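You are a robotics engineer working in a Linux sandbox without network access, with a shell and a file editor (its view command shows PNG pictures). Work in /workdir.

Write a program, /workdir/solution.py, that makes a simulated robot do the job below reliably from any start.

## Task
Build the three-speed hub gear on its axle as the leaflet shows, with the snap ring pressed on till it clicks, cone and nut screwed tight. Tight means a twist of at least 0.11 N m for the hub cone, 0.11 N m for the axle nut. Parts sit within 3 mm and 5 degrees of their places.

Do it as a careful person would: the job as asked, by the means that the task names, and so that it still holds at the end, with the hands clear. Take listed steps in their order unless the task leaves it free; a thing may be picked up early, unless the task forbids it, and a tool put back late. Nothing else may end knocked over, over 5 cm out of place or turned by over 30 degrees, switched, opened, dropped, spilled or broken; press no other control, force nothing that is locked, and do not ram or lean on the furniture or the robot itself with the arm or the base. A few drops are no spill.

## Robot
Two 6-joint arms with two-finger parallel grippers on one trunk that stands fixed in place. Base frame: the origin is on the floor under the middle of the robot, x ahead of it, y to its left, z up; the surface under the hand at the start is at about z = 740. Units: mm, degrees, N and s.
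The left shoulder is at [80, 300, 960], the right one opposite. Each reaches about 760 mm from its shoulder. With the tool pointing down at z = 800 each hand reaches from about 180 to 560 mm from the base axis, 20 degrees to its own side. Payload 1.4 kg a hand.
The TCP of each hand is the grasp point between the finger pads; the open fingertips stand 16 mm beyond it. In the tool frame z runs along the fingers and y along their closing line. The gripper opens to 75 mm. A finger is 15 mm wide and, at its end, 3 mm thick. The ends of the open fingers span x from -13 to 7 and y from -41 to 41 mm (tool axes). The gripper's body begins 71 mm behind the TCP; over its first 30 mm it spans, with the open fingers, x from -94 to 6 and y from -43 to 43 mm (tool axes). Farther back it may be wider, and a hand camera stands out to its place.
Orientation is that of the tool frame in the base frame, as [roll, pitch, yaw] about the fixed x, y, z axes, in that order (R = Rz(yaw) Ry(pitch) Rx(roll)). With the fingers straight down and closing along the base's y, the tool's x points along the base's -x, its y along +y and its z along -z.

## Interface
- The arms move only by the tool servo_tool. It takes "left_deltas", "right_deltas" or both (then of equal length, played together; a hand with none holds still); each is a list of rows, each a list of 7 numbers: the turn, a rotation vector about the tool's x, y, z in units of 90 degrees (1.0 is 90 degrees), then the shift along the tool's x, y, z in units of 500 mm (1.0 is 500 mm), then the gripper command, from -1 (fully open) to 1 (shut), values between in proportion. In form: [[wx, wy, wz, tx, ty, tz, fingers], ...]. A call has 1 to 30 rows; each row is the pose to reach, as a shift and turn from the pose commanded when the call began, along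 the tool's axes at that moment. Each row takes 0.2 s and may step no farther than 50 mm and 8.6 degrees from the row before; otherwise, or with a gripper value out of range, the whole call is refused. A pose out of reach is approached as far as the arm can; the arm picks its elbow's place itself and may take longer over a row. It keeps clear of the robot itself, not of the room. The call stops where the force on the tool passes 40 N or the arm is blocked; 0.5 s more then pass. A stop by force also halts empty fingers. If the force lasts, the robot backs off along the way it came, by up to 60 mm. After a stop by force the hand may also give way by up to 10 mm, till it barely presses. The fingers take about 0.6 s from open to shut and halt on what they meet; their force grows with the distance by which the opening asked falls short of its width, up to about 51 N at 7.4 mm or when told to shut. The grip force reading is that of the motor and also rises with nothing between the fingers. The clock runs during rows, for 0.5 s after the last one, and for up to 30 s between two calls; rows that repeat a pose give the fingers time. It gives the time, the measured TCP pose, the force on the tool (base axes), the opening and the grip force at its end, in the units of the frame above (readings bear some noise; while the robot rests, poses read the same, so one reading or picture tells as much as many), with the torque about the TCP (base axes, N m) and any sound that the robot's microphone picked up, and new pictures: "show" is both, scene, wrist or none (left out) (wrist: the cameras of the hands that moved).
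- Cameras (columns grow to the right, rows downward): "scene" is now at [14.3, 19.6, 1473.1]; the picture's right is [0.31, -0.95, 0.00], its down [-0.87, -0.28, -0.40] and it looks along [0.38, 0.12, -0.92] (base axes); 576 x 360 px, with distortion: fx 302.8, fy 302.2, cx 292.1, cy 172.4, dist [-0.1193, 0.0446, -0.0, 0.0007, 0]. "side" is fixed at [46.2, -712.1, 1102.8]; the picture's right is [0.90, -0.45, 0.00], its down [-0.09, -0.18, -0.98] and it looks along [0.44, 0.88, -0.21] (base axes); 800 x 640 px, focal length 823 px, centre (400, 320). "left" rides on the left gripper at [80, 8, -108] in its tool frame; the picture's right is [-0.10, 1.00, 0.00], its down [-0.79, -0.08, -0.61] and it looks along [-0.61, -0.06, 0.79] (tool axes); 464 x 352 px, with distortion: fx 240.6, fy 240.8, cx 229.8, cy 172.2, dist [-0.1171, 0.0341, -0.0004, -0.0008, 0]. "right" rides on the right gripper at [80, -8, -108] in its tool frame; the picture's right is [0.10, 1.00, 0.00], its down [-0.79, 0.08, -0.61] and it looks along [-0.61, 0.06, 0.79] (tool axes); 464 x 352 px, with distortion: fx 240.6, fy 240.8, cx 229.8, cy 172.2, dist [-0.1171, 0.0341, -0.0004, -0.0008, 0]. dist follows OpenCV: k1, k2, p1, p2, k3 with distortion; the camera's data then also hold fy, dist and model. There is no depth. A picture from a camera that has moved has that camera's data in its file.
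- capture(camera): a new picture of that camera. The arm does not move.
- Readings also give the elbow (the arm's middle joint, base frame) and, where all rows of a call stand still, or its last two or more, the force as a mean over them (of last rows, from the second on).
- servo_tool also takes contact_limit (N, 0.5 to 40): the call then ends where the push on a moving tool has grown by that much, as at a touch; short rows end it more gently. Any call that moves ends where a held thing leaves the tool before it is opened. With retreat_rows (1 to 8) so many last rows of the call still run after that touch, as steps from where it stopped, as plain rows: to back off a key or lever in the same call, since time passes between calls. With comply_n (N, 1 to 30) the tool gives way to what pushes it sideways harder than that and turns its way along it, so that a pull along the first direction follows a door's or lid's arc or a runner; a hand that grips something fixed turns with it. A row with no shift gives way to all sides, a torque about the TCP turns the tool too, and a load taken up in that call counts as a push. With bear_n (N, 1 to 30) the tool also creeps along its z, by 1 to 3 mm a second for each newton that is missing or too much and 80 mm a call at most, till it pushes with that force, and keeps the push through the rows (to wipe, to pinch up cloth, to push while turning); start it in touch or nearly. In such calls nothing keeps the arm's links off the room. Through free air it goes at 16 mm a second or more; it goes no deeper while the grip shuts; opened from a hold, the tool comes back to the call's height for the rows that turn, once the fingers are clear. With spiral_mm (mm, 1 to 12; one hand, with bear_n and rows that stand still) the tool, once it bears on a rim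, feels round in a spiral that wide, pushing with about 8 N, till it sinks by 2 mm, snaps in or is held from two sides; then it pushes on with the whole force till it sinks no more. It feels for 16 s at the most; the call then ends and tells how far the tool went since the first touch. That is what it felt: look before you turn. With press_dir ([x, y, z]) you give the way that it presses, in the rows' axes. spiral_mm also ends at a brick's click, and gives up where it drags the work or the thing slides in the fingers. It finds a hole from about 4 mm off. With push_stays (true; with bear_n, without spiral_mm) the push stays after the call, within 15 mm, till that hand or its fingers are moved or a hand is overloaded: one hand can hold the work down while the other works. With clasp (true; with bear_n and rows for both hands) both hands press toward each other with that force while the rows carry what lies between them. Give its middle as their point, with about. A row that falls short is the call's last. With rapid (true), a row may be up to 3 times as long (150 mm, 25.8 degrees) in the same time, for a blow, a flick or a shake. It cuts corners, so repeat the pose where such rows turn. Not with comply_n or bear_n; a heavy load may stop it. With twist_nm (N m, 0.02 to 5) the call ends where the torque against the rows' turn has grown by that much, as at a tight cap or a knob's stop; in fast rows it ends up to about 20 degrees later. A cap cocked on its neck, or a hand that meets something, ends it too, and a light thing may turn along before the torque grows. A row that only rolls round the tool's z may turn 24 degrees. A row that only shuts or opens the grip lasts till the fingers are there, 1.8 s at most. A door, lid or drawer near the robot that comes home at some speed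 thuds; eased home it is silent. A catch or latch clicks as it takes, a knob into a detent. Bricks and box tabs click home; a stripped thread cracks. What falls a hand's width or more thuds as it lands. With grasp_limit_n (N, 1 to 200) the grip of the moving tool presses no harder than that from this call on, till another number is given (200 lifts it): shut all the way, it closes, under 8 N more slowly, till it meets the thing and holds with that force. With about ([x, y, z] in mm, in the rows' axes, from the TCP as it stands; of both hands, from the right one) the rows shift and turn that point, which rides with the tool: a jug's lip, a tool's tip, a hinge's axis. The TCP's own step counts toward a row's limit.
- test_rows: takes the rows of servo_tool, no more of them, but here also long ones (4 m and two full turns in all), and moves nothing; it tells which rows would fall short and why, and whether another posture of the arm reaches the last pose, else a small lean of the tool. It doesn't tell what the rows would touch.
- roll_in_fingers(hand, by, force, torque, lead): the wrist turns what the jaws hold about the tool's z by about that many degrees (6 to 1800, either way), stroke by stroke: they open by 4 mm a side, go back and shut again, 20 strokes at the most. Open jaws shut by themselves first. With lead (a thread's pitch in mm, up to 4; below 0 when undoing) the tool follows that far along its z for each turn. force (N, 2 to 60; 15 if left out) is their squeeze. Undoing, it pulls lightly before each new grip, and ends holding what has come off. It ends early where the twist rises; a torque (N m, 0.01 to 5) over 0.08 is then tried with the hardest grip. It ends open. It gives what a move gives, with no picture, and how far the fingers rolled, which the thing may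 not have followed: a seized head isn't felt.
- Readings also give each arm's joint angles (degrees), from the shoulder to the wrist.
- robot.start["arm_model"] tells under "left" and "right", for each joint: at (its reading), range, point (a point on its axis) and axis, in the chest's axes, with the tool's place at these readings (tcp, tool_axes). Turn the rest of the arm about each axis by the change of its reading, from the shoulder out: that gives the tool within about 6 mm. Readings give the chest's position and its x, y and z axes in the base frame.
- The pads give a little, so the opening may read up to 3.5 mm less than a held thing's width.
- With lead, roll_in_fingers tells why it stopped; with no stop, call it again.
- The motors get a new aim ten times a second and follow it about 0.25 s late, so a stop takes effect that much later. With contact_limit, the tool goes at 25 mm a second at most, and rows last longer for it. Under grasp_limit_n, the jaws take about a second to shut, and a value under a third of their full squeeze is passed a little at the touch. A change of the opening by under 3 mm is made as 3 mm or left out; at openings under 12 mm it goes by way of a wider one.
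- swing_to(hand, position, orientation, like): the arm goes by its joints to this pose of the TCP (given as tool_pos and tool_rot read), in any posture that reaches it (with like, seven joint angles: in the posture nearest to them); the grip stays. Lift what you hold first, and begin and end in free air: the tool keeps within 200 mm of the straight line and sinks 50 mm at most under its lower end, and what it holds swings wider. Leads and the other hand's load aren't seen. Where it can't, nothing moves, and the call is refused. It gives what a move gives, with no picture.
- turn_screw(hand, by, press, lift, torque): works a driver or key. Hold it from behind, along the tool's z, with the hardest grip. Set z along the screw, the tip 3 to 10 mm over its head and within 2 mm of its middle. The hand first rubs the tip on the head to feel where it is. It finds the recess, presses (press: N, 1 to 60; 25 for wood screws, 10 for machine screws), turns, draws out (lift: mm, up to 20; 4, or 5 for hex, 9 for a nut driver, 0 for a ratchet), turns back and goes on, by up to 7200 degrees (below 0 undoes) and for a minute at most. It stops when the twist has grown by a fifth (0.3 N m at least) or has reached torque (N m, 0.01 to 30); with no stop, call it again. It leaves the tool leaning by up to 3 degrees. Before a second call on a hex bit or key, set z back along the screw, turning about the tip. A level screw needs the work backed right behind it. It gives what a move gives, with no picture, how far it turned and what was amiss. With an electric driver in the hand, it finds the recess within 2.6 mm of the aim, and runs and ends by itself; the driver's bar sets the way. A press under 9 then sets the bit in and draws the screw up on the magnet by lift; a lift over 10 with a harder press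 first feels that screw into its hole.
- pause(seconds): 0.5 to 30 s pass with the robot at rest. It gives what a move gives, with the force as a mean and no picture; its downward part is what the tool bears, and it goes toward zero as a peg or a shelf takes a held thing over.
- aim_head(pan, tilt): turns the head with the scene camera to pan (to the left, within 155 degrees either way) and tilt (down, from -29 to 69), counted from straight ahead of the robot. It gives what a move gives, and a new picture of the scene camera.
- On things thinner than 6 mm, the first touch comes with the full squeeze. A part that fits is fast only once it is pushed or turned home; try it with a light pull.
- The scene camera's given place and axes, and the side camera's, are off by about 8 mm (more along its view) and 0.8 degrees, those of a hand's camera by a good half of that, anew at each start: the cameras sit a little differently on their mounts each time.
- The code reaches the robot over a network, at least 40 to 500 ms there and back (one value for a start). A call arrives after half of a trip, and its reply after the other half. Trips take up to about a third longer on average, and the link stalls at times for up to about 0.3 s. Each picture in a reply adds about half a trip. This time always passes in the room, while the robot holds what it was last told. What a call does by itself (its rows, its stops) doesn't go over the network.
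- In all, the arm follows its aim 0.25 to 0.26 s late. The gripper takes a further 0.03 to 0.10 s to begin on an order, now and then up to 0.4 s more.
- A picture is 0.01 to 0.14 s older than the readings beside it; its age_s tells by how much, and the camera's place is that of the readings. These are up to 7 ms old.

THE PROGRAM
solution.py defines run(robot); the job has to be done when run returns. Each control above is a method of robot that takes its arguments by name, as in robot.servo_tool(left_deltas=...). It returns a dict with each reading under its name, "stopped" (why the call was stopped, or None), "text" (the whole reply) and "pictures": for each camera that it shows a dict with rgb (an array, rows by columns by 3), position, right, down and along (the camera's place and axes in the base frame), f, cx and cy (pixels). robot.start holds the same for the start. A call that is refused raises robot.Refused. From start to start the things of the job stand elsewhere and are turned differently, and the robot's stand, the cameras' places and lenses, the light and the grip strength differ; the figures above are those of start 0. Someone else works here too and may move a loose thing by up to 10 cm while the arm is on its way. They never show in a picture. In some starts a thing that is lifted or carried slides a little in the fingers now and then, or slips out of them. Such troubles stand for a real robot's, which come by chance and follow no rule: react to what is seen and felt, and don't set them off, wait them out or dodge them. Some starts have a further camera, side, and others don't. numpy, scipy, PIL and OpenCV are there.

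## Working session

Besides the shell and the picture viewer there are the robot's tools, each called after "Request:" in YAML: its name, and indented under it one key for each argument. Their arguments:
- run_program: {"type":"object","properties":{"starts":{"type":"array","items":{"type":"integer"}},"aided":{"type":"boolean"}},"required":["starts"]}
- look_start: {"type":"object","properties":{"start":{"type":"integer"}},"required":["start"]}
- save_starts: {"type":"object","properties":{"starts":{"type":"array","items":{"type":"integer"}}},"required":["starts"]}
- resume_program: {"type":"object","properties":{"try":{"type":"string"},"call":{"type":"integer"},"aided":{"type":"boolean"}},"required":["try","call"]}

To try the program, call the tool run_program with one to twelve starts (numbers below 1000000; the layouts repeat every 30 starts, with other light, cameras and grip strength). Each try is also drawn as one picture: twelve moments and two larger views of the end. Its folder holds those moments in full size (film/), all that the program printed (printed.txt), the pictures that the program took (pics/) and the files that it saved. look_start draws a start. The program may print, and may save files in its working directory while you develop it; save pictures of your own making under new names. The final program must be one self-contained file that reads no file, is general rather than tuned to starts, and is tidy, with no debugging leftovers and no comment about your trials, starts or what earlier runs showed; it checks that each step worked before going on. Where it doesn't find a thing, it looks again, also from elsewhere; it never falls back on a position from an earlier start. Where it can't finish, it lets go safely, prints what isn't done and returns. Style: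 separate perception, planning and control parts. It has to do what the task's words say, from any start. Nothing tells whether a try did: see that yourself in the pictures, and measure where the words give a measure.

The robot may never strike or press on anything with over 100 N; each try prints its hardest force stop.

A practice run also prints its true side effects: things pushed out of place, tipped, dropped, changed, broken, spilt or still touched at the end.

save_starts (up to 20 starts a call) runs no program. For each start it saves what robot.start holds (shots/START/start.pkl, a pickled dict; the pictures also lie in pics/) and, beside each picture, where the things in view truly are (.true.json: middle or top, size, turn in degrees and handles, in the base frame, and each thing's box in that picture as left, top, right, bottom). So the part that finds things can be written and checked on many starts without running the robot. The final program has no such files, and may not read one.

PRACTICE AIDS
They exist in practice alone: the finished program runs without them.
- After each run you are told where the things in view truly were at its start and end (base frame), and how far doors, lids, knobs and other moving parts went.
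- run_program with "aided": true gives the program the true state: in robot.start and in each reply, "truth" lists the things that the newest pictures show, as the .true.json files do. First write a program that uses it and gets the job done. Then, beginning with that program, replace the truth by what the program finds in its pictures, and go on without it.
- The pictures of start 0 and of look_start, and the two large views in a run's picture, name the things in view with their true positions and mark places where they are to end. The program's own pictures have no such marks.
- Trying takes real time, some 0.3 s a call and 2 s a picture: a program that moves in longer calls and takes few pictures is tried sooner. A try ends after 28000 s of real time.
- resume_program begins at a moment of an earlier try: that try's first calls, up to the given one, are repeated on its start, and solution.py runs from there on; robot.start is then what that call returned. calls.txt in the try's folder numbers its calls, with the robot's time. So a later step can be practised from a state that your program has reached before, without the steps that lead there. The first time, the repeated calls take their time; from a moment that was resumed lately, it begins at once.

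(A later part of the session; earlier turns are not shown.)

```bash
cd /workdir; cat src/70_handling.py
```

```text
# ---------------------------------------------------------------------------
# Control: taking parts and setting them down
# ---------------------------------------------------------------------------

SWEEP = [(240, 945, -10, [(-45, 0), (-10, 0), (25, -10), (60, -25)]),
         (370, 940, -3, [(68, -25), (42, -10), (15, 25), (-12, 0), (-40, 0)]),
         (470, 930, 15, [(-25, 0), (0, -10), (20, 25), (44, -10)])]


SEARCH = [(-0.8, 0), (-0.8, 0), (-1.1, 0.5), (-1.1, -0.5), (0, 0), (-2, 0), (-0.8, 1.1), (-0.8, -1.1)] * 2


class Hands:
    """Both arms, with what they know of the bench."""

    def __init__(self, robot):
        self.arms = [Arm(robot, "left"), Arm(robot, "right")]
        self.arms[0].other, self.arms[1].other = self.arms[::-1]
        self.bench = self.planner = self.background = None

    def sweep(self):
        views = []
        for arm in self.arms:
            for reach, height, pitch, bearings in SWEEP:
                for inward, twisted in bearings:
                    arm.swing(arm.outlook(inward, reach, height, pitch, twisted))
                    views.append(arm.look())
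            arm.swing(arm.rest)
        return views

    def get_acquainted(self):
        for arm in self.arms:
            arm.reset(arm.rest)
        views = self.sweep()
        for arm in self.arms:
            arm.body.find_mount([view.picture for view in views if view.own.body is arm.body][::2], Arm.WIDE)
        self.bench = Bench(calibrate([arm.body for arm in self.arms], [view.update() for view in views]))
        self.planner = Planner(self.bench, self.arms)
        self.bench.take_stock(views)

    def travel(self, arm, joints):
        load = None if arm.load is None else apply(arm.hold, np.concatenate(arm.load.kind.shape.hulls))
        route = self.planner.route(arm, joints, load)
        arm.reset(arm.aim)
        arm.swing(*route)

    def retire(self, arm):
        if np.abs(arm.aim - arm.rest).max() > 3:
            self.travel(arm, arm.rest)

    def locate(self, part, views, doubt):
        """Fits a part at rest to views of one hand; the hand may be off by some millimetres in height too."""
        kind, pose, others = part.kind, part.pose, self.bench.bodies([part])
        if part in self.bench.on_tray:
            self.register_on_tray(views, part)
        for view in views:
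            view.slack, view.attention = 0.05 if view is views[-1] else 0.8, np.float32(view.clear)
        if doubt > 3:
            turns = np.arange(0, 180, 12) if part.lying or kind is PAWL else np.arange(0, kind.period, 12) if kind in (NUT, CLUTCH) else [0]
            pose = seek_resting(kind.shape, [turned(pose, UP * turn, part.middle) for turn in turns], views, doubt, others)
        poses = [pose] + [turned(pose, UP * 180, apply(pose, UP * kind.height / 2))] * (part.lying and kind is PAWL)
        fits = [fit(kind.shape, pose, spread((doubt, doubt, 1.5), (0.4, 0.4, 8), pose), views, others, (4, 3, 2, 2)) for pose in poses]
        found = max(fits, key=lambda found: found.score)
        part.pose = by_marks(kind, found.pose, views[:2], others)[0] if kind.marks else found.pose
        note("locate", part, views, found.score, None, np.array([one.score for one in fits]))
        return found.score

    def register_on_tray(self, views, part):
        """Corrects the views by the tray; the last one keeps its place, and the tray moves to suit it."""
        shape, tray = joined([(TRAY, self.bench.tray)] + [one.body for one in self.bench.on_tray], self.bench.tray), self.bench.tray
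        seen = [sight(view.update(), shape, tray, 3).pose for view in views]
        for view, pose in zip(views, seen):
            view.pose = seen[-1] @ inv(pose) @ view.pose

    def close_in(self, part, way):
        """Brings the open fingers down round a part by sight, unless it proves to be turned otherwise than thought."""
        arm, planned, pitch = way.arm, azimuth_of(way.pick), round(pitch_of(way.pick))
        self.retire(arm.other)
        hover = arm.body.joints(raised(way.pick, HOVER))
        aside = self.planner.vantage(arm, hover)
        self.travel(arm, hover + aside)
        arm.grip(way.opening)
        arm.swing(hover + 0.85 * aside)
        views = [arm.look()]
        arm.swing(hover)
        for attempt in range(6):
            views.append(arm.look())
            if self.locate(part, views, 2 if attempt else 10) < 0.4:
                raise Setback(f"the {part.kind.name} is not where it was")
            azimuth = min(grasp_azimuths(part, pitch), key=lambda azimuth: abs(wrap(azimuth - planned)))
            if abs(wrap(azimuth - planned)) > 20:
                arm.swing(hover)
                return False
            tool = grasp(part, azimuth, pitch)
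            miss = rot(-UP * azimuth) @ (apply(arm.tool, FINGERTIP[0]) - apply(tool, FINGERTIP[0]))
            note("closing in", miss)
            if (np.abs(miss) < np.array([2.2, 1.8, 5 if part.lying else 1.1]) + 0.4 * max(0, attempt - 2)).all():
                return True
            if not attempt:
                arm.glide(raised(tool, HOVER))
                arm.settle(raised(tool, 16), 1.5)
                continue
            if attempt > 1 and miss[2] < 2.5 and not part.lying:
                arm.learn(0.3)
            arm.trace([raised(tool, height) for height in (10, 10, 7, 4, 2, 0.7, 0)])
        raise Setback(f"the fingers do not get round the {part.kind.name}")

    def take(self, part, way):
        """Grips a part and lifts it, unless the way has to be planned anew."""
        arm, grip = way.arm, GRIPS[part.kind]
        if not self.close_in(part, way):
            return False
        arm.hold = inv(arm.tool) @ part.pose
        arm.hold[1, 3] = 0
        arm.grip(0, grasp_limit_n=14 if part.lying else grip.force)
        note("gripped", arm.opening, grip.width)
        if not -3.6 < arm.opening - grip.width < 2.5:
            raise Setback(f"the fingers missed the {part.kind.name}")
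        arm.load = part
        (self.bench.on_tray if part in self.bench.on_tray else self.bench.loose).remove(part)
        arm.glide(raised(arm.goal, HOVER))
        arm.learn(0.5)
        return True

    def set_down(self, arm, tool):
        """Lowers the held part, at a tool pose, till it rests on the bench."""
        part = arm.load
        tool = raised(tool, TABLE - apply(tool @ arm.hold, np.concatenate(part.kind.shape.hulls))[:, 2].min())
        self.retire(arm.other)
        self.travel(arm, arm.body.joints(raised(tool, HOVER)))
        arm.settle(raised(tool, 10), 1.5)
        yielding = UP + 0.7 * math.sin(math.radians(2 * pitch_of(tool))) * direction(azimuth_of(tool))
        for height in np.arange(3, -10, -1.0):
            arm.glide(raised(tool, height), 15)
            note("down", height, (arm.tool @ arm.hold - tool @ arm.hold)[:3, 3])
            if (arm.tool @ arm.hold - raised(tool, height) @ arm.hold)[:3, 3] @ yielding > 1.8:
                break
        part.pose = settled(part.kind, arm.tool @ arm.hold)
        self.let_go(arm, HOVER)
        self.bench.loose.append(part)

    def gauge(self, arm, free=(), known=True):
        """Measures the held part and the free parts of the stack; gives the hold with the hand's own error in it."""
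        part, views = arm.load, [arm.look(), arm.other.look(still=True)]
        views[1].attend(self.background, [one.body for one in self.bench.built])
        gauge = Gauge(self.bench, views, apply(arm.tool, FINGERTIP[0]), free)
        good = gauge.measure(part, arm.hold, known)
        note("gauge", part or free[-1], views, gauge.riders[part or free[-1]].score, None if good else gauge.riders[part or free[-1]].pose, "|", np.array([rider.score for rider in gauge.riders.values()]), round(gauge.fingers.score, 2), "" if part is None else (inv(gauge.tool) @ gauge.riders[part].pose)[:3, 3].round(1), *[(untwist(one.pose)[[0, 1, 2, 5]] - np.r_[self.bench.axle, 0]).round(1) for one in free if one is not free[-1] or part])
        if not good:
            raise Setback("the parts at the axle do not look as they should")
        if part is None:
            return inv(arm.tool) @ gauge.tool
        arm.hold = inv(gauge.tool) @ part.pose
        return inv(arm.tool) @ part.pose

    def watch(self, arm, tools, heights):
        """Brings the idle arm to where it sees the axle while this one works at the tool poses."""
        points = self.bench.axle + np.outer(heights, UP)
        joints = self.planner.lookout(arm.other, tools, points)
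        if arm.other.opening > 20:
            arm.other.grip(0)
        self.travel(arm.other, joints)
        self.background = arm.other.look()
        if arm.load is not None:
            self.background.blockers.append((arm.load.kind.shape, arm.tool @ arm.hold))

    def turn(self, arm, part, angle):
        """Turns a part on the axle, stroke by stroke."""
        grip = GRIPS[part.kind]
        strokes = ((one, self.planner.stroke(one, part, pitch)) for one in (arm, arm.other) for pitch in pitches_for(part.kind))
        arm, (low, high, tool) = next(((one, found) for one, found in strokes if found and found[1] - found[0] >= 30))
        count = math.ceil(abs(angle) / (high - low))
        arc = (low + high) / 2 + angle / count * (eased(math.ceil(abs(angle) / count / 3) + 2) - 0.5)
        start = (low + high - angle / count) / 2
        note("turn", arm.side, angle, low, high, count)
        self.retire(arm.other)
        self.travel(arm, arm.body.joints(raised(tool(start), AXLE_TOP + TABLE - part.pose[2, 3])))
        arm.grip(wide_for(part.kind))
        for stroke in range(count):
            if stroke:
                arm.trace([tool(azimuth) for azimuth in arc[::-2]])
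            arm.settle(tool(start), 1.5)
            arm.grip(0, grasp_limit_n=15)
            before = azimuth_of(arm.tool)
            note("gripped", arm.opening, grip.width)
            arm.trace([tool(azimuth) for azimuth in arc])
            self.bench.move(part, turned(part.pose, UP * wrap(azimuth_of(arm.tool) - before), part.pose[:3, 3]))
            note("turned", untwist(inv(arm.goal) @ arm.tool), yaw_of(part.pose))
            arm.grip(wide_for(part.kind))
        arm.glide(raised(arm.goal, AXLE_TOP + TABLE - part.pose[2, 3]), 100)

    def present(self, arm, step, hold):
        """An empty site of the step that the arm can reach with this hold, turned toward it if need be."""
        for _ in range(3):
            sites, room = self.bench.sites(step), self.planner.room()
            for site in sites:
                if self.planner.placing(arm, room, site, hold) is not None:
                    return site
            if not sites[0].eccentric:
                break
            facing = heading(arm.chain.base - self.bench.axle)
            angle = min((wrap(facing - heading(site.seat()[:3, 3] - self.bench.axle)) for site in sites), key=abs)
            self.turn(arm, sites[0].movable[0], angle - np.clip(angle, -15, 15))
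        raise Setback(f"the {step.kind.name} cannot be brought to its place")

    def bring(self, arm, site):
        """Carries the held part over the axle and gauges it there, under the other hand's eye; gives the hold."""
        step, place = site.step, self.planner.placing(arm, self.planner.room([arm.load]), site, arm.hold)
        if place is None:
            raise Setback(f"the {step.kind.name} is held so that it cannot be seated")
        above = AXLE_TOP + 12 - step.height
        waiting = shifted(raised(place, above + 14), direction(azimuth_of(place)) * -35)
        self.travel(arm, arm.body.joints(waiting))
        self.watch(arm, [waiting] + [raised(place, height) for height in (above, above / 2, 0)], (30, step.height, AXLE_TOP + 20))
        arm.glide(raised(place, above))
        hold = self.gauge(arm, site.movable, known=False)
        note("hold", untwist(arm.hold)[:3], untwist(inv(grasp(Part(step.kind, np.eye(4)), 0, pitch_of(arm.tool))))[:3])
        return hold

    def line_up(self, arm, tool, within):
        """Comes down to just above a tool pose, again and again till the readings put the hand within so much of it."""
        point = FINGERTIP[0] if arm.load is None else arm.hold[:3, 3]
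        for _ in range(6):
            arm.trace([raised(tool, 7)] * 2 + [raised(tool, height) for height in (5, 3.5, 2.5)])
            miss = rot(-UP * azimuth_of(tool)) @ (apply(arm.tool, point) - apply(raised(tool, 2.5), point))
            note("lined", miss)
            if (np.abs(miss) < (1.3 * within, within, 1.5)).all():
                return
            arm.learn(0.2 if norm(miss) < 2 else 0.4)

    def enter(self, arm, site, entry, hold):
        """Gets the held part's foot past a height at which the fit becomes tight; gives the hold."""
        part = arm.load

        def tool(height, offset=(0, 0)):
            aside = rot(UP * azimuth_of(arm.goal)) @ (*offset, 0)
            return shifted(site.seat(yaw_of(part.pose), entry + height), aside) @ inv(hold)

        if site.eccentric:
            arm.glide(tool(part.pose[2, 3] - TABLE - entry - 3, (-5, 0)))
            arm.glide(tool(9, (-5, 0)))
        for attempt, offset in enumerate(SEARCH):
            if attempt or part.pose[2, 3] - TABLE > entry + 20:
                arm.glide(tool(5, offset), 30)
                hold = self.gauge(arm, site.movable)
            self.line_up(arm, tool(0, offset), 0.7)
            arm.trace([tool(height, offset) for height in (1.5, 0.5, -0.5, -1.5, -2.5, -3.5)])
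            reached = rot(-UP * azimuth_of(arm.goal)) @ (arm.tool @ hold - tool(0) @ hold)[:3, 3]
            note("ENTER", part.kind.name, entry, reached, arm.reply[arm.side + "_wrist_force"])
            if reached[2] < -1.2:
                found = self.gauge(arm, site.movable)
                miss = (part.pose - tool(0) @ hold)[:3, 3]
                if miss[2] < -1.5 and norm(miss[:2]) < 3:
                    return found
        raise Setback(f"the {part.kind.name} does not go in")

    def sink(self, arm, site, height, hold):
        """Lowers the held part bit by bit to a height; gives the height at which it rests."""
        start = (arm.goal @ hold)[2, 3] - TABLE
        for goal in np.linspace(start, height, math.ceil(abs(start - height) / 8) + 1)[1:]:
            arm.glide(site.seat(yaw_of(arm.load.pose), goal) @ inv(hold), 20)
            if (arm.tool @ hold)[2, 3] - TABLE > goal + 3.5:
                break
        return (arm.tool @ hold)[2, 3] - TABLE

    def lower(self, arm, site, hold):
        """Lowers the held part through its fits on to its seat."""
        part, step = arm.load, site.step
        for entry in step.entries:
            hold = self.enter(arm, site, entry, hold)
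        for _ in range(3):
            height = self.sink(arm, site, step.height - 1 - step.drop / 2, hold)
            seat = site.seat(yaw_of(part.pose))
            note("SEAT", part.kind.name, (arm.tool @ hold - seat)[:3, 3], arm.reply[arm.side + "_wrist_force"])
            if height < step.height + 2:
                part.pose = seat
                return
            hold = self.enter(arm, site, max(height, step.height + 3.5), hold)
        raise Setback(f"the {part.kind.name} does not go home")

    def let_go(self, arm, rise):
        arm.trim = np.zeros(6)
        arm.trace([arm.tool] * 2)
        arm.grip(loose_for(arm.load.kind))
        arm.load = None
        arm.glide(raised(arm.goal, rise), 40)

    def mount(self, step):
        """Fetches one part of a step and seats it."""
        site = self.bench.sites(step)[0]
        parts = sorted((part for part in self.bench.on_tray + self.bench.loose if part.kind is step.kind), key=lambda part: part.lying)
        part, way = next(((part, way) for part in parts if not part.lying for way in [self.planner.way(part, site)] if way), (parts[0], None))
        if way is None:
            way = self.planner.detour(part, site)
            note("detour", step.kind.name, way.arm.side, pitch_of(way.pick), self.planner.askew(way.arm, way.pick), way.place[:3, 3], self.planner.askew(way.arm, way.place), way.opening)
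            if self.take(part, way):
                self.set_down(way.arm, way.place)
            checkpoint(f"moved{Dev.calls}")
            return
        arm = way.arm
        note("way", step.kind.name, arm.side, pitch_of(way.pick), self.planner.askew(arm, way.pick), self.planner.askew(arm, way.place))
        site = self.present(arm, step, inv(way.pick) @ part.pose)
        if self.take(part, way):
            hold = self.bring(arm, site)
            checkpoint(f"over{len(self.bench.built)}", (arm, site, hold))
            self.finish(arm, site, hold)

    def press(self, arm, part):
        """Presses on the snap ring's top with both fingertips, ever harder, till it clicks."""
        for _ in range(4):
            error = self.gauge(arm, [part])
            tool = raised(grasp(part, azimuth_of(arm.goal), pitch_of(arm.goal)), part.kind.height - GRIPS[part.kind].tip) @ inv(error)
            arm.grip(2 * SNAP_BORE + 2)
            arm.glide(raised(tool, 7))
            self.line_up(arm, tool, 1)
            for push in range(3, 31, 3):
                arm.trace([raised(tool, -1)] * 3, push)
                note("push", push, (arm.tool - tool)[:3, 3], arm.reply[arm.side + "_wrist_force"])
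                if arm.clicked:
                    break
            arm.trace([raised(tool, height) for height in (0, 2, 8, 15)], (push / 2, 0, 0, 0))
            if arm.clicked:
                return
        raise Setback("the snap ring does not click")

    def finish(self, arm, site, hold):
        part, step = arm.load, site.step
        arm.heard = ""
        self.lower(arm, site, hold)
        self.let_go(arm, 25)
        part.carrier = site.carrier if site.eccentric or step.period else None
        self.bench.built.append(part)
        if part.kind is SNAP_RING and not arm.clicked:
            self.press(arm, part)
        part.pose = site.seat(yaw_of(part.pose), step.height - step.drop)
        self.gauge(arm, [*part.carriers[::-1], part])
        arm.glide(raised(arm.goal, max(0, AXLE_TOP - 5 - step.height)), 100)
        checkpoint(f"built{len(self.bench.built) - 1}")
```

```bash
cd /workdir; cat src/60_arm.py src/50_planning.py src/36_leaflet.py
```

```text
# ---------------------------------------------------------------------------
# Control: one arm
# ---------------------------------------------------------------------------

class Setback(Exception):
    """A step did not go as planned; it may be tried again."""


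def camera_pose(picture):
    axes = np.array([picture["right"], picture["down"], picture["along"]], float).T
    return frame(picture["position"], Rotation.from_matrix(axes).as_matrix())


class Arm:
    """Moves one hand to true poses, making up for the friction and the softness of its joints."""

    LOST_MOTION = np.array([0.03, 0.26, 0.02, 0.58, 0.45, 0.5]) + BACKLASH
    STIFFNESS = np.radians([250, 250, 300, 10, 10, 10])
    WIDE = 75.0

    def __init__(self, robot, side):
        self.robot, self.side = robot, side
        self.sign = 1 if side == "left" else -1
        self.chain = Chain(robot.start["arm_model"][side], np.array(robot.start["chest position"]))
        self.reply = robot.start
        self.commanded = self.reading
        self.body = Body(self.chain, inv(self.reading) @ camera_pose(robot.start["pictures"][side]))
        self.aim, self.lead, self.trim = self.chain.joints(self.reading), np.zeros(6), np.zeros(6)
        self.play = np.zeros(6)
        self.asked_opening, self.heard = self.WIDE, ""
        self.other = self.load = self.hold = None
        self.rest = self.outlook(-20, 300, 975, 0)

    @property
    def reading(self):
        R = Rotation.from_euler("xyz", self.reply[self.side + "_tool_rot"], degrees=True).as_matrix()
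        return frame(self.reply[self.side + "_tool_pos"], R)

    @property
    def posture(self):
        return Posture(self.chain.joints(self.reading), self.play)

    @property
    def tool(self):
        return self.body.tool(self.posture)

    @property
    def opening(self):
        return self.reply[self.side + "_opening"]

    @property
    def clicked(self):
        return "snap" in self.heard or "click" in self.heard

    @property
    def stance(self):
        return Stance(self.body, self.posture, self.opening)

    def outlook(self, inward, reach, height, pitch, twisted=0):
        """Joint readings for a pose given by its bearing toward the other arm and its distance from the shoulder."""
        position = np.r_[self.chain.base[:2] + direction(-self.sign * inward)[:2] * reach, height]
        return self.chain.joints(leaning(position, -self.sign * (inward + twisted), pitch))

    def _take(self, reply):
        before = self.posture.joints
        self.reply = self.other.reply = reply
        self.heard += str(reply.get("heard", ""))
        self.play = np.clip(self.play + (self.posture.joints - before) / BACKLASH, -1, 1)
        return reply

    def look(self, still=False):
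        if not still:
            self._take(self.robot.pause(seconds=0.5))
        picture = self.robot.capture(camera=self.side)["pictures"][self.side]
        return HandView(picture, self.stance, self.other.stance)

    def reset(self, joints):
        """Swings to the joint readings through free air, which also makes the commanded pose known."""
        goal = self.chain.tool(joints)
        angles = Rotation.from_matrix(goal[:3, :3]).as_euler("xyz", degrees=True)
        try:
            self._take(self.robot.swing_to(hand=self.side, position=goal[:3, 3].tolist(), orientation=angles.tolist()))
        except self.robot.Refused:
            return
        self.commanded, self.aim, self.lead = goal, joints, np.zeros(6)

    def _send(self, commands, **options):
        """Plays joint commands as rows."""
        poses = [self.commanded]
        for goal in map(self.chain.tool, commands):
            step = untwist(inv(poses[-1]) @ goal)
            n, start = math.ceil(max(norm(step[:3]) / 45, norm(step[3:]) / 8, 1)), poses[-1]
            poses += [between(start, goal, (k + 1) / n) for k in range(n)]
        fingers = 1 - 2 * self.asked_opening / self.WIDE
        for first in range(1, len(poses), 30):
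            chunk = poses[first:first + 30]
            steps = [untwist(inv(self.commanded) @ pose) for pose in chunk]
            rows = [[*(step[3:] / 90).tolist(), *(step[:3] / 500).tolist(), fingers] for step in steps]
            reply = self._take(self.robot.servo_tool(**{self.side + "_deltas": rows}, show="none", **options))
            self.commanded = chunk[-1]
            if reply["stopped"] or any(key.startswith(self.side + " hand") for key in reply):
                self.commanded = self.reading
                self.aim, self.lead, self.trim = self.chain.joints(self.reading), np.zeros(6), np.zeros(6)
                raise Setback(f"the {self.side} arm stopped: {reply['stopped'] or 'out of reach'}")

    def follow(self, path, push=0.0, **options):
        """Runs through joint readings, one a row, and pushes down with so many newtons on the way."""
        commands, run = [], np.zeros(6)
        for joints, force in zip(path, np.broadcast_to(push, len(path))):
            step = joints + self.trim - self.aim
            self.lead = np.clip(self.lead + 8 * step, -self.LOST_MOTION, self.LOST_MOTION)
            self.aim, run = joints + self.trim, np.where(step * run < 0, step, run + step)
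            commands.append(self.aim + self.lead + self.chain.torques(joints, -force * UP) / self.STIFFNESS)
        self._send(commands, **options)
        self.play = np.where(np.abs(run) > 0.8, np.sign(run), self.play)

    def swing(self, *stops):
        """Moves by the joints through the stops, easing in and out."""
        stops = np.array([self.aim - self.trim, *stops])
        self.trim = self.trim * (self.load is not None) * (0, 0, 0, 1, 0, 0)
        way = np.r_[0, np.cumsum(np.abs(np.diff(stops, axis=0)).max(1) + 1e-6)]
        parts = eased(math.ceil(way[-1] / 5) + 2) * way[-1]
        self.follow(np.array([np.interp(parts, way, joint) for joint in stops.T]).T)

    @property
    def goal(self):
        """The true pose that the tool was last sent to."""
        return self.body.tool_at(self.aim - self.trim)

    def trace(self, poses, push=0.0, **options):
        """Runs through true tool poses, one a row."""
        self.follow([self.body.joints(pose) for pose in poses], push, **options)

    def glide(self, goal, speed=60.0, **options):
        """Moves the tool along a straight line, at so many millimetres a second."""
        start = self.goal
        step = untwist(inv(start) @ goal)
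        n = math.ceil(max(norm(step[:3]) / (0.2 * speed), norm(step[3:]) / 4)) + 1
        self.trace([between(start, goal, part) for part in eased(n)], **options)

    def learn(self, share=0.7):
        """Takes a share of what the joints fall short of their aim in free air into the trim."""
        change = share * (self.aim - self.trim - self.body.joints(self.tool))
        self.trim = np.clip(self.trim + change, -4, 4)

    def settle(self, goal, within=1.0, tries=2, speed=60.0):
        """Glides to a pose in free air and trims the joints till the readings agree."""
        self.glide(goal, speed)
        for _ in range(tries):
            if norm(apply(self.tool, FINGERTIP[0]) - apply(goal, FINGERTIP[0])) < within:
                break
            self.learn()
            self.trace([goal] * 2)

    def grip(self, opening, **options):
        self.asked_opening = float(np.clip(opening, 0, self.WIDE))
        self._send([self.chain.joints(self.commanded)] * 3, **options)


def eased(n):
    parts = np.arange(1, n + 1) / n
    return parts - 0.7 * np.sin(2 * np.pi * parts) / (2 * np.pi)


# ---------------------------------------------------------------------------
# Planning: grasps, clear ways and places to watch from
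# ---------------------------------------------------------------------------

Grip = collections.namedtuple("Grip", "width tip pitch force")
Grip.__doc__ = "Width between the pads, height of the fingertips on the part, the pitch that suits best, and the squeeze."
GRIPS = {CAGE: Grip(47.2, 10, 47, 45), PIN: Grip(5, 19, 44, 35), PINION: Grip(14.8, 1.5, 36, 45),
         PLATE: Grip(44, 0, 36, 45), CLUTCH: Grip(15, 8, 28, 45), GEAR_RING: Grip(56, 24, 32, 50),
         SPRING: Grip(14, 8, 28, 45), PAWL: Grip(12, 8, 44, 40), BALL_RING: Grip(58, 8, 28, 50),
         DRIVER: Grip(35.2, 17, 28, 45), SPROCKET: Grip(58, -2, 20, 45), SNAP_RING: Grip(43.9, 1, 20, 45),
         RACE: Grip(23.6, 1.2, 24, 35), CONE: Grip(24.8, 4, 20, 45), NUT: Grip(16.6, 2.5, 20, 45)}
HOVER = 45.0
GAP_AT_AXLE = 0.5
STEEP, TIPPING, TIPPED = (20, 10, 30, 0, 40, -10, 48, -20), -34, 47


def grasp(part, azimuth, pitch):
    """The tool pose at which the fingertips pinch a part; one that lies is taken near its top if it is to be stood up."""
    kind, R = part.kind, leaning(UP, azimuth, pitch)[:3, :3]
    point = part.pose[:3, 3] + UP * GRIPS[kind].tip
    if part.lying:
        point = part.middle + direction(azimuth) * kind.height / 10 * (pitch == TIPPING) - UP * min(LYING[kind] + 0.3, 5)
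    share, tips = np.clip(0.5 + pitch / 60, 0.1, 0.9), FINGERTIP @ R.T
    return frame(point - np.r_[(share * tips[0] + (1 - share) * tips[1])[:2], tips[:, 2].min()], R)


def grasp_azimuths(part, pitch):
    """The azimuths from which the fingers close squarely on a part."""
    if part.lying:
        return heading(part.pose[:3, 2]) + np.arange(0, 359.9, 360 if part.kind is PAWL and pitch == TIPPING else 180)
    step, phase = {PAWL: (180, 90), NUT: (60, 0), SPROCKET: (180 / 13, 7)}.get(part.kind, (12, -yaw_of(part.pose)))
    return yaw_of(part.pose) + phase + np.arange(0, 359.9, step)


@functools.lru_cache(maxsize=None)
def hand_planes(opening):
    """The bounding planes of the hand's bodies, those of all but the fingers with an allowance."""
    solids = [planes + (0, 0, 0, -3 * (corners[:, 2].min() < -100)) for planes, corners in hand_shape(opening).solids]
    return np.concatenate(solids), np.cumsum([0] + [len(planes) for planes in solids[:-1]])


class Room:
    """The free space round one hand."""

    def __init__(self, bodies, points=()):
        self.points = np.concatenate([apply(pose, shape.cloud) for shape, pose in bodies] + list(points))
        self.tree = cKDTree(self.points)

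    def clearance(self, tool, opening, load=None):
        """About how far (up to 30 mm) the hand, and the load that it holds, keep from everything."""
        planes, starts = hand_planes(round(opening))
        near = self.points[self.tree.query_ball_point(apply(tool, (0, 0, -95)), 165)]
        gap = min(30, apply(tool, np.concatenate(hand_shape(round(opening)).hulls[6:]))[:, 2].min() - TABLE - 3)
        if len(near):
            near = apply(inv(tool), near)
            near = near[(np.abs(near[:, 1]) < 92) & (near[:, 2] < 47)]
            gap = np.maximum.reduceat(near @ planes[:, :3].T + planes[:, 3], starts, axis=1).min(initial=gap)
        if load is not None:
            gap = min(gap, self.tree.query(apply(tool, load), distance_upper_bound=30)[0].min())
        return gap


def arm_cloud(arm, joints=None):
    """Points on the hand and the forearm, grown a little."""
    frames = arm.chain.frames((arm.posture.joints if joints is None else joints) + arm.body.errors[:6])
    links = [a + np.outer(np.linspace(0, 1, 8), b - a) for a, b in zip(frames[1:4, :3, 3], frames[2:5, :3, 3])]
    around = np.r_[np.eye(3), -np.eye(3)] * 45
    hand = hand_shape(round(arm.opening / 25) * 25).cloud
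    outward = (hand - hand.mean(0)) / np.linalg.norm(hand - hand.mean(0), axis=1)[:, None]
    return np.r_[apply(frames[6], hand + 10 * outward), (np.concatenate(links)[:, None] + around).reshape(-1, 3)]


Way = collections.namedtuple("Way", "arm pick place opening")


class Planner:
    """Chooses how to take a part and how to bring it to its place."""

    def __init__(self, bench, arms):
        self.bench, self.arms = bench, arms

    def room(self, without=(), other=None):
        return Room([(PEDESTAL, np.eye(4))] + self.bench.bodies(without),
                    [self.bench.clutter] + ([] if other is None else [arm_cloud(other)]))

    @staticmethod
    def reaches(arm, tool, margin=4):
        joints = arm.body.joints(tool)
        return arm.chain.margin(joints) > margin and joints[2] > 2.5 * margin + 5

    def leeway(self, arm, room, tool, opening, rise):
        """How far the hand keeps from everything as it comes straight down to the pose from so high above it."""
        if not all(self.reaches(arm, raised(tool, height)) for height in (0, rise)):
            return -np.inf
        return min(room.clearance(raised(tool, height), opening) - 0.04 * height for height in (0, 8, 18, 30, rise))

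    @staticmethod
    def askew(arm, tool):
        """By how many degrees the hand points away from straight out."""
        return wrap(azimuth_of(tool) - heading(tool[:3, 3] - arm.chain.base))

    def picks(self, part, pitches):
        """All grasps on a part that an arm reaches, each with its cost."""
        for arm, pitch in itertools.product(self.arms, pitches):
            for tool in (grasp(part, azimuth, pitch) for azimuth in grasp_azimuths(part, pitch)):
                if abs(self.askew(arm, tool)) < (105 if part.lying else 75) and self.reaches(arm, tool):
                    yield abs(pitch - pitches[0]) + 0.12 * abs(self.askew(arm, tool)), arm, tool

    def placings(self, arm, site, hold):
        """The tool poses that seat a held part, each with its cost, the handiest first."""
        found = []
        for yaw in np.arange(0, 359.9, site.step.period or 8):
            seat = site.seat(yaw)
            tool = seat @ inv(hold)
            askew, aside = abs(self.askew(arm, tool)), site.eccentric * abs(wrap(azimuth_of(tool) - heading(self.bench.axle - seat[:3, 3])))
            if askew < 46 and aside < 21:
                found.append((0.2 * askew + 0.3 * aside + 0.04 * max(0, norm((seat[:3, 3] - arm.chain.base)[:2]) - 480), tool))
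        return sorted(found, key=lambda one: one[0])

    def seats(self, arm, room, step, tool):
        """Whether the hand can bring the part of a step down to the tool pose."""
        rise = max(step.entries) - step.height + 10
        return self.leeway(arm, room, tool, loose_for(step.kind), rise) > GAP_AT_AXLE

    def placing(self, arm, room, site, hold):
        return next((tool for _, tool in self.placings(arm, site, hold) if self.seats(arm, room, site.step, tool)), None)

    def presented(self, arm, site):
        """The site as it will be once its carrier is turned to face the arm."""
        if not site.eccentric:
            return site
        axle, carrier = self.bench.axle, site.carrier
        turn = heading(arm.chain.base - axle) - heading(site.seat()[:3, 3] - axle)
        return site._replace(carrier=Part(carrier.kind, turned(carrier.pose, UP * turn, axle)))

    def way(self, part, site, without=()):
        """The handiest grasp that takes the part from where it stands to the site."""
        root = site.movable[:1] * site.eccentric
        room, options = self.room([part, *without, *(self.bench.riders(root[0]) if root else ())]), []
        for cost, arm, pick in self.picks(part, pitches_for(part.kind)):
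            options += [(cost + more, arm, pick, place) for more, place in self.placings(arm, self.presented(arm, site), inv(pick) @ part.pose)[:1]]
        for _, arm, pick, place in sorted(options, key=lambda option: option[0]):
            if self.leeway(arm, room, pick, wide_for(part.kind), HOVER) > 5 and self.seats(arm, room, site.step, place):
                return Way(arm, pick, place, wide_for(part.kind))
        return None

    def set_downs(self, arm, part, hold, pitch):
        """The tool poses of a pitch that put a held part on a bare spot, the handiest first, and its poses there."""
        room, axle, bare = self.room([part]), self.bench.axle, self.bench.bare
        gaps = room.tree.query(np.c_[bare, np.full(len(bare), TABLE + 8)])[0] - part.kind.radius
        reaches = np.array([np.linalg.norm(bare - one.chain.base[:2], axis=1) for one in self.arms])
        costs = np.abs(reaches.min(0) - 420) + 0.4 * np.linalg.norm(bare - axle[:2], axis=1) - 3 * np.minimum(gaps, 60)
        for spot in bare[[i for i in np.argsort(costs) if gaps[i] > 28]]:
            for askew in 0, -30, 30, -60, 60:
                tool = leaning((0, 0, 0), heading(spot - arm.chain.base[:2]) + askew, pitch)
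                corners = apply(tool @ hold, np.concatenate(part.kind.shape.hulls))
                tool = shifted(tool, np.r_[spot - corners.mean(0)[:2], TABLE - corners[:, 2].min()])
                if self.leeway(arm, room, tool, wide_for(part.kind), HOVER) > 3:
                    yield tool, Part(part.kind, settled(part.kind, tool @ hold))

    def safe_picks(self, part, pitches, without=()):
        """The grasps on a part that keep clear of everything else, the safest first."""
        room, options = self.room([part, *without]), []
        for cost, arm, pick in self.picks(part, pitches):
            for opening in wide_for(part.kind), wide_for(part.kind) - 6:
                leeway = self.leeway(arm, room, pick, opening, HOVER)
                if leeway > 0:
                    options.append((0.15 * cost - min(leeway, 8) - opening / 3, Way(arm, pick, None, opening)))
        return [way for _, way in sorted(options, key=lambda option: option[0])]

    def detour(self, part, site):
        """A way to a bare spot from which the part can go on to the site, or can at least be stood up."""
        def ready(moved):
            return self.safe_picks(moved, [TIPPING], [part]) if moved.lying else self.way(moved, site, [part])

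        for pitches in ([TIPPING], STEEP)[not part.lying:]:
            ways = self.safe_picks(part, pitches)
            for way in ways[:3] + ways[3::len(ways) // 6 + 1]:
                pitch = pitch_of(way.pick) if pitches is STEEP else TIPPED
                for place, moved in itertools.islice(self.set_downs(way.arm, part, inv(way.pick) @ part.pose, pitch), 40):
                    if ready(moved):
                        return way._replace(place=place)
        raise Setback(f"there is no way to take the {part.kind.name}")

    def stroke(self, arm, part, pitch):
        """The bearings between which the hand can hold a part on the axle, and the tool pose for each bearing."""
        room, centred = self.room([part]), Part(part.kind, upright((*self.bench.axle[:2], part.pose[2, 3])))
        ahead = heading(self.bench.axle - arm.chain.base)

        def tool(azimuth):
            return grasp(centred, azimuth, pitch)

        def free(azimuth):
            return self.leeway(arm, room, tool(azimuth), wide_for(part.kind), 30) > GAP_AT_AXLE

        ends = [list(itertools.takewhile(free, ahead + side * np.arange(0, 46, 5)))[-1:] for side in (-1, 1)]
        return (ends[0][0], ends[1][0], tool) if all(ends) else None

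    def vantage(self, arm, joints):
        """The swivel (in joint readings) to a place beside a hovering hand, from where its camera gains depth."""
        room = self.room(other=arm.other)
        step = np.eye(6)[0] * np.degrees(10 / norm((arm.body.tool_at(joints)[:3, 3] - arm.chain.base)[:2]))

        def free(side):
            steps = (joints + side * k * step for k in range(1, 10))
            return len(list(itertools.takewhile(lambda q: room.clearance(arm.body.tool_at(q), 60) > 8, steps)))

        near = np.sign(arm.aim[0] - joints[0])
        side = max((near, -near), key=free)
        return side * free(side) * step

    def lifted(self, arm, joints):
        """Joint readings for a pose high above this one, drawn in as far as need be."""
        tool = arm.body.tool_at(joints)
        inward = -direction(heading(tool[:3, 3] - arm.chain.base))
        for back, steeper in sorted(itertools.product(range(-120, 241, 30), range(-30, 31, 10)), key=lambda x: abs(x[0]) + 3 * abs(x[1])):
            high = shifted(turned(tool, np.cross(UP, inward) * steeper, tool[:3, 3]), inward * back + UP * max(0, TABLE + 225 - tool[2, 3]))
            if self.reaches(arm, high):
                return arm.body.joints(high)
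        return joints

    def route(self, arm, goal, load=None):
        """Joint readings through which the arm swings to the goal clear of everything."""
        room, start = self.room([arm.load], arm.other), arm.aim

        def gap(joints):
            return room.clearance(arm.body.tool_at(joints), arm.opening, load)

        def clear(a, b):
            n = math.ceil(np.abs(b - a).max() / 1.5) + 1
            return all(gap(q) > min(20, *(free + 0.5 * np.abs(q - end).max() for end, free in ends))
                       for q in np.linspace(a, b, n + 1)[1:-1])

        ends = [(start, gap(start) - 3), (goal, gap(goal) - 3)]
        up, over = self.lifted(arm, start), self.lifted(arm, goal)
        back = [np.r_[q[0], arm.rest[1:]] for q in (start, goal)]
        for vias in [], [up], [over], [up, over], [up, *back, over], [*back, over], [up, *back], back:
            stops = [start, *vias, goal]
            if all(clear(a, b) for a, b in zip(stops, stops[1:])):
                return stops[1:]
        raise Setback(f"the {arm.side} arm has no clear way")

    def lookout(self, arm, tools, points):
        """Joint readings from which the idle arm sees the points well while the other hand works at the tool poses."""
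        busy = [arm_cloud(arm.other, arm.other.body.joints(tool)) for tool in tools]
        room, target, options = Room([(PEDESTAL, np.eye(4))] + self.bench.bodies(), [self.bench.clutter] + busy), np.mean(points, 0), []
        ahead, working = heading(target - arm.chain.base), azimuth_of(tools[-1])
        for distance, swing, aside, down in itertools.product((190, 210, 230, 255, 285, 330, 420), range(-60, 61, 15), (-30, 0, 30), (22, 32)):
            across = abs(math.sin(math.radians(ahead + swing - working)))
            tool = leaning(target, ahead + swing + aside, 52.3 - down + (8 if aside else 20))
            eye = target - distance * (direction(ahead + swing) * math.cos(math.radians(down)) - UP * math.sin(math.radians(down)))
            options.append((min(across, 0.9) / (distance + 60) * (1 + abs(aside) / 200 + down / 400), shifted(tool, eye - (tool @ arm.body.mount)[:3, 3])))
        for _, tool in sorted(options, key=lambda option: -option[0]):
            if self.reaches(arm, tool) and room.clearance(tool, 0) > 20:
                eye = (tool @ arm.body.mount)[:3, 3]
                if not hand_shape(0, False).hides(apply(inv(tool), points), apply(inv(tool), eye), 3).any():
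                    return arm.body.joints(tool)
        raise Setback("there is no place to watch from")


def pitches_for(kind):
    best = GRIPS[kind].pitch
    return [best + change for change in (0, 3, -3, 6, -6, 10, -10, 14, 18, 22) if best + change <= 52]


def loose_for(kind):
    """The opening that lets a part go."""
    return max(13, GRIPS[kind].width + 7)


def wide_for(kind):
    """The opening with which the fingers come down round a part."""
    return min(Arm.WIDE, GRIPS[kind].width + 16)


# ---------------------------------------------------------------------------
# The leaflet
# ---------------------------------------------------------------------------

AXLE_TOP = 146.7
Step = collections.namedtuple("Step", "kind carrier height entries offsets period drop", defaults=([(0, 0)], 0, 0))
Step.__doc__ = """A part, the part that locates it, its foot's height when it is let go, the heights at which it enters a fit,
its places on the locating part, the turns by which it fits there (0 if any), and how much deeper it ends."""
LEAFLET = [Step(CAGE, AXLE, 41.4, (AXLE_TOP, 69.6)),
           Step(PIN, CAGE, 49.6, (59.4,), PIN_HOLES),
           Step(PINION, PIN, 59.4, (77.6,)),
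           Step(PLATE, CAGE, 69.4, (AXLE_TOP, 77.6), period=120),
           Step(CLUTCH, AXLE, 74.4, (AXLE_TOP,)),
           Step(GEAR_RING, CAGE, 47.4, (77.6, 69.4)),
           Step(SPRING, AXLE, 93.4, (AXLE_TOP,)),
           Step(PAWL, GEAR_RING, 81.4, (87.4,), PAWL_SLOTS, 180),
           Step(BALL_RING, GEAR_RING, 82, (95.4,)),
           Step(DRIVER, BALL_RING, 91.8, (AXLE_TOP, 102)),
           Step(SPROCKET, DRIVER, 105.8, (119.5,), period=120),
           Step(SNAP_RING, DRIVER, 112.3, (119.5,), drop=1.3),
           Step(RACE, DRIVER, 121.5, (AXLE_TOP,), drop=5),
           Step(CONE, AXLE, 145, (AXLE_TOP,), drop=24),
           Step(NUT, AXLE, 145, (AXLE_TOP,), drop=11)]


class Site(collections.namedtuple("Site", "step carrier offset")):
    """One place of a step."""

    def seat(self, yaw=0.0, height=None):
        """The part's pose there, turned as near to yaw as it fits, or the same at another height."""
        if self.step.period:
            yaw += wrap(yaw_of(self.carrier.pose) - yaw, self.step.period)
        top = apply(self.carrier.pose, (*self.offset, self.carrier.kind.height))
        return upright((*top[:2], TABLE + (self.step.height if height is None else height)), yaw)

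    @property
    def eccentric(self):
        return self.step.kind in (PIN, PINION, PAWL)

    @property
    def movable(self):
        """The parts that locate the place and may have shifted on the axle, outermost first."""
        return [part for part in (self.carrier, *self.carrier.carriers) if part.kind is not AXLE][::-1]
```

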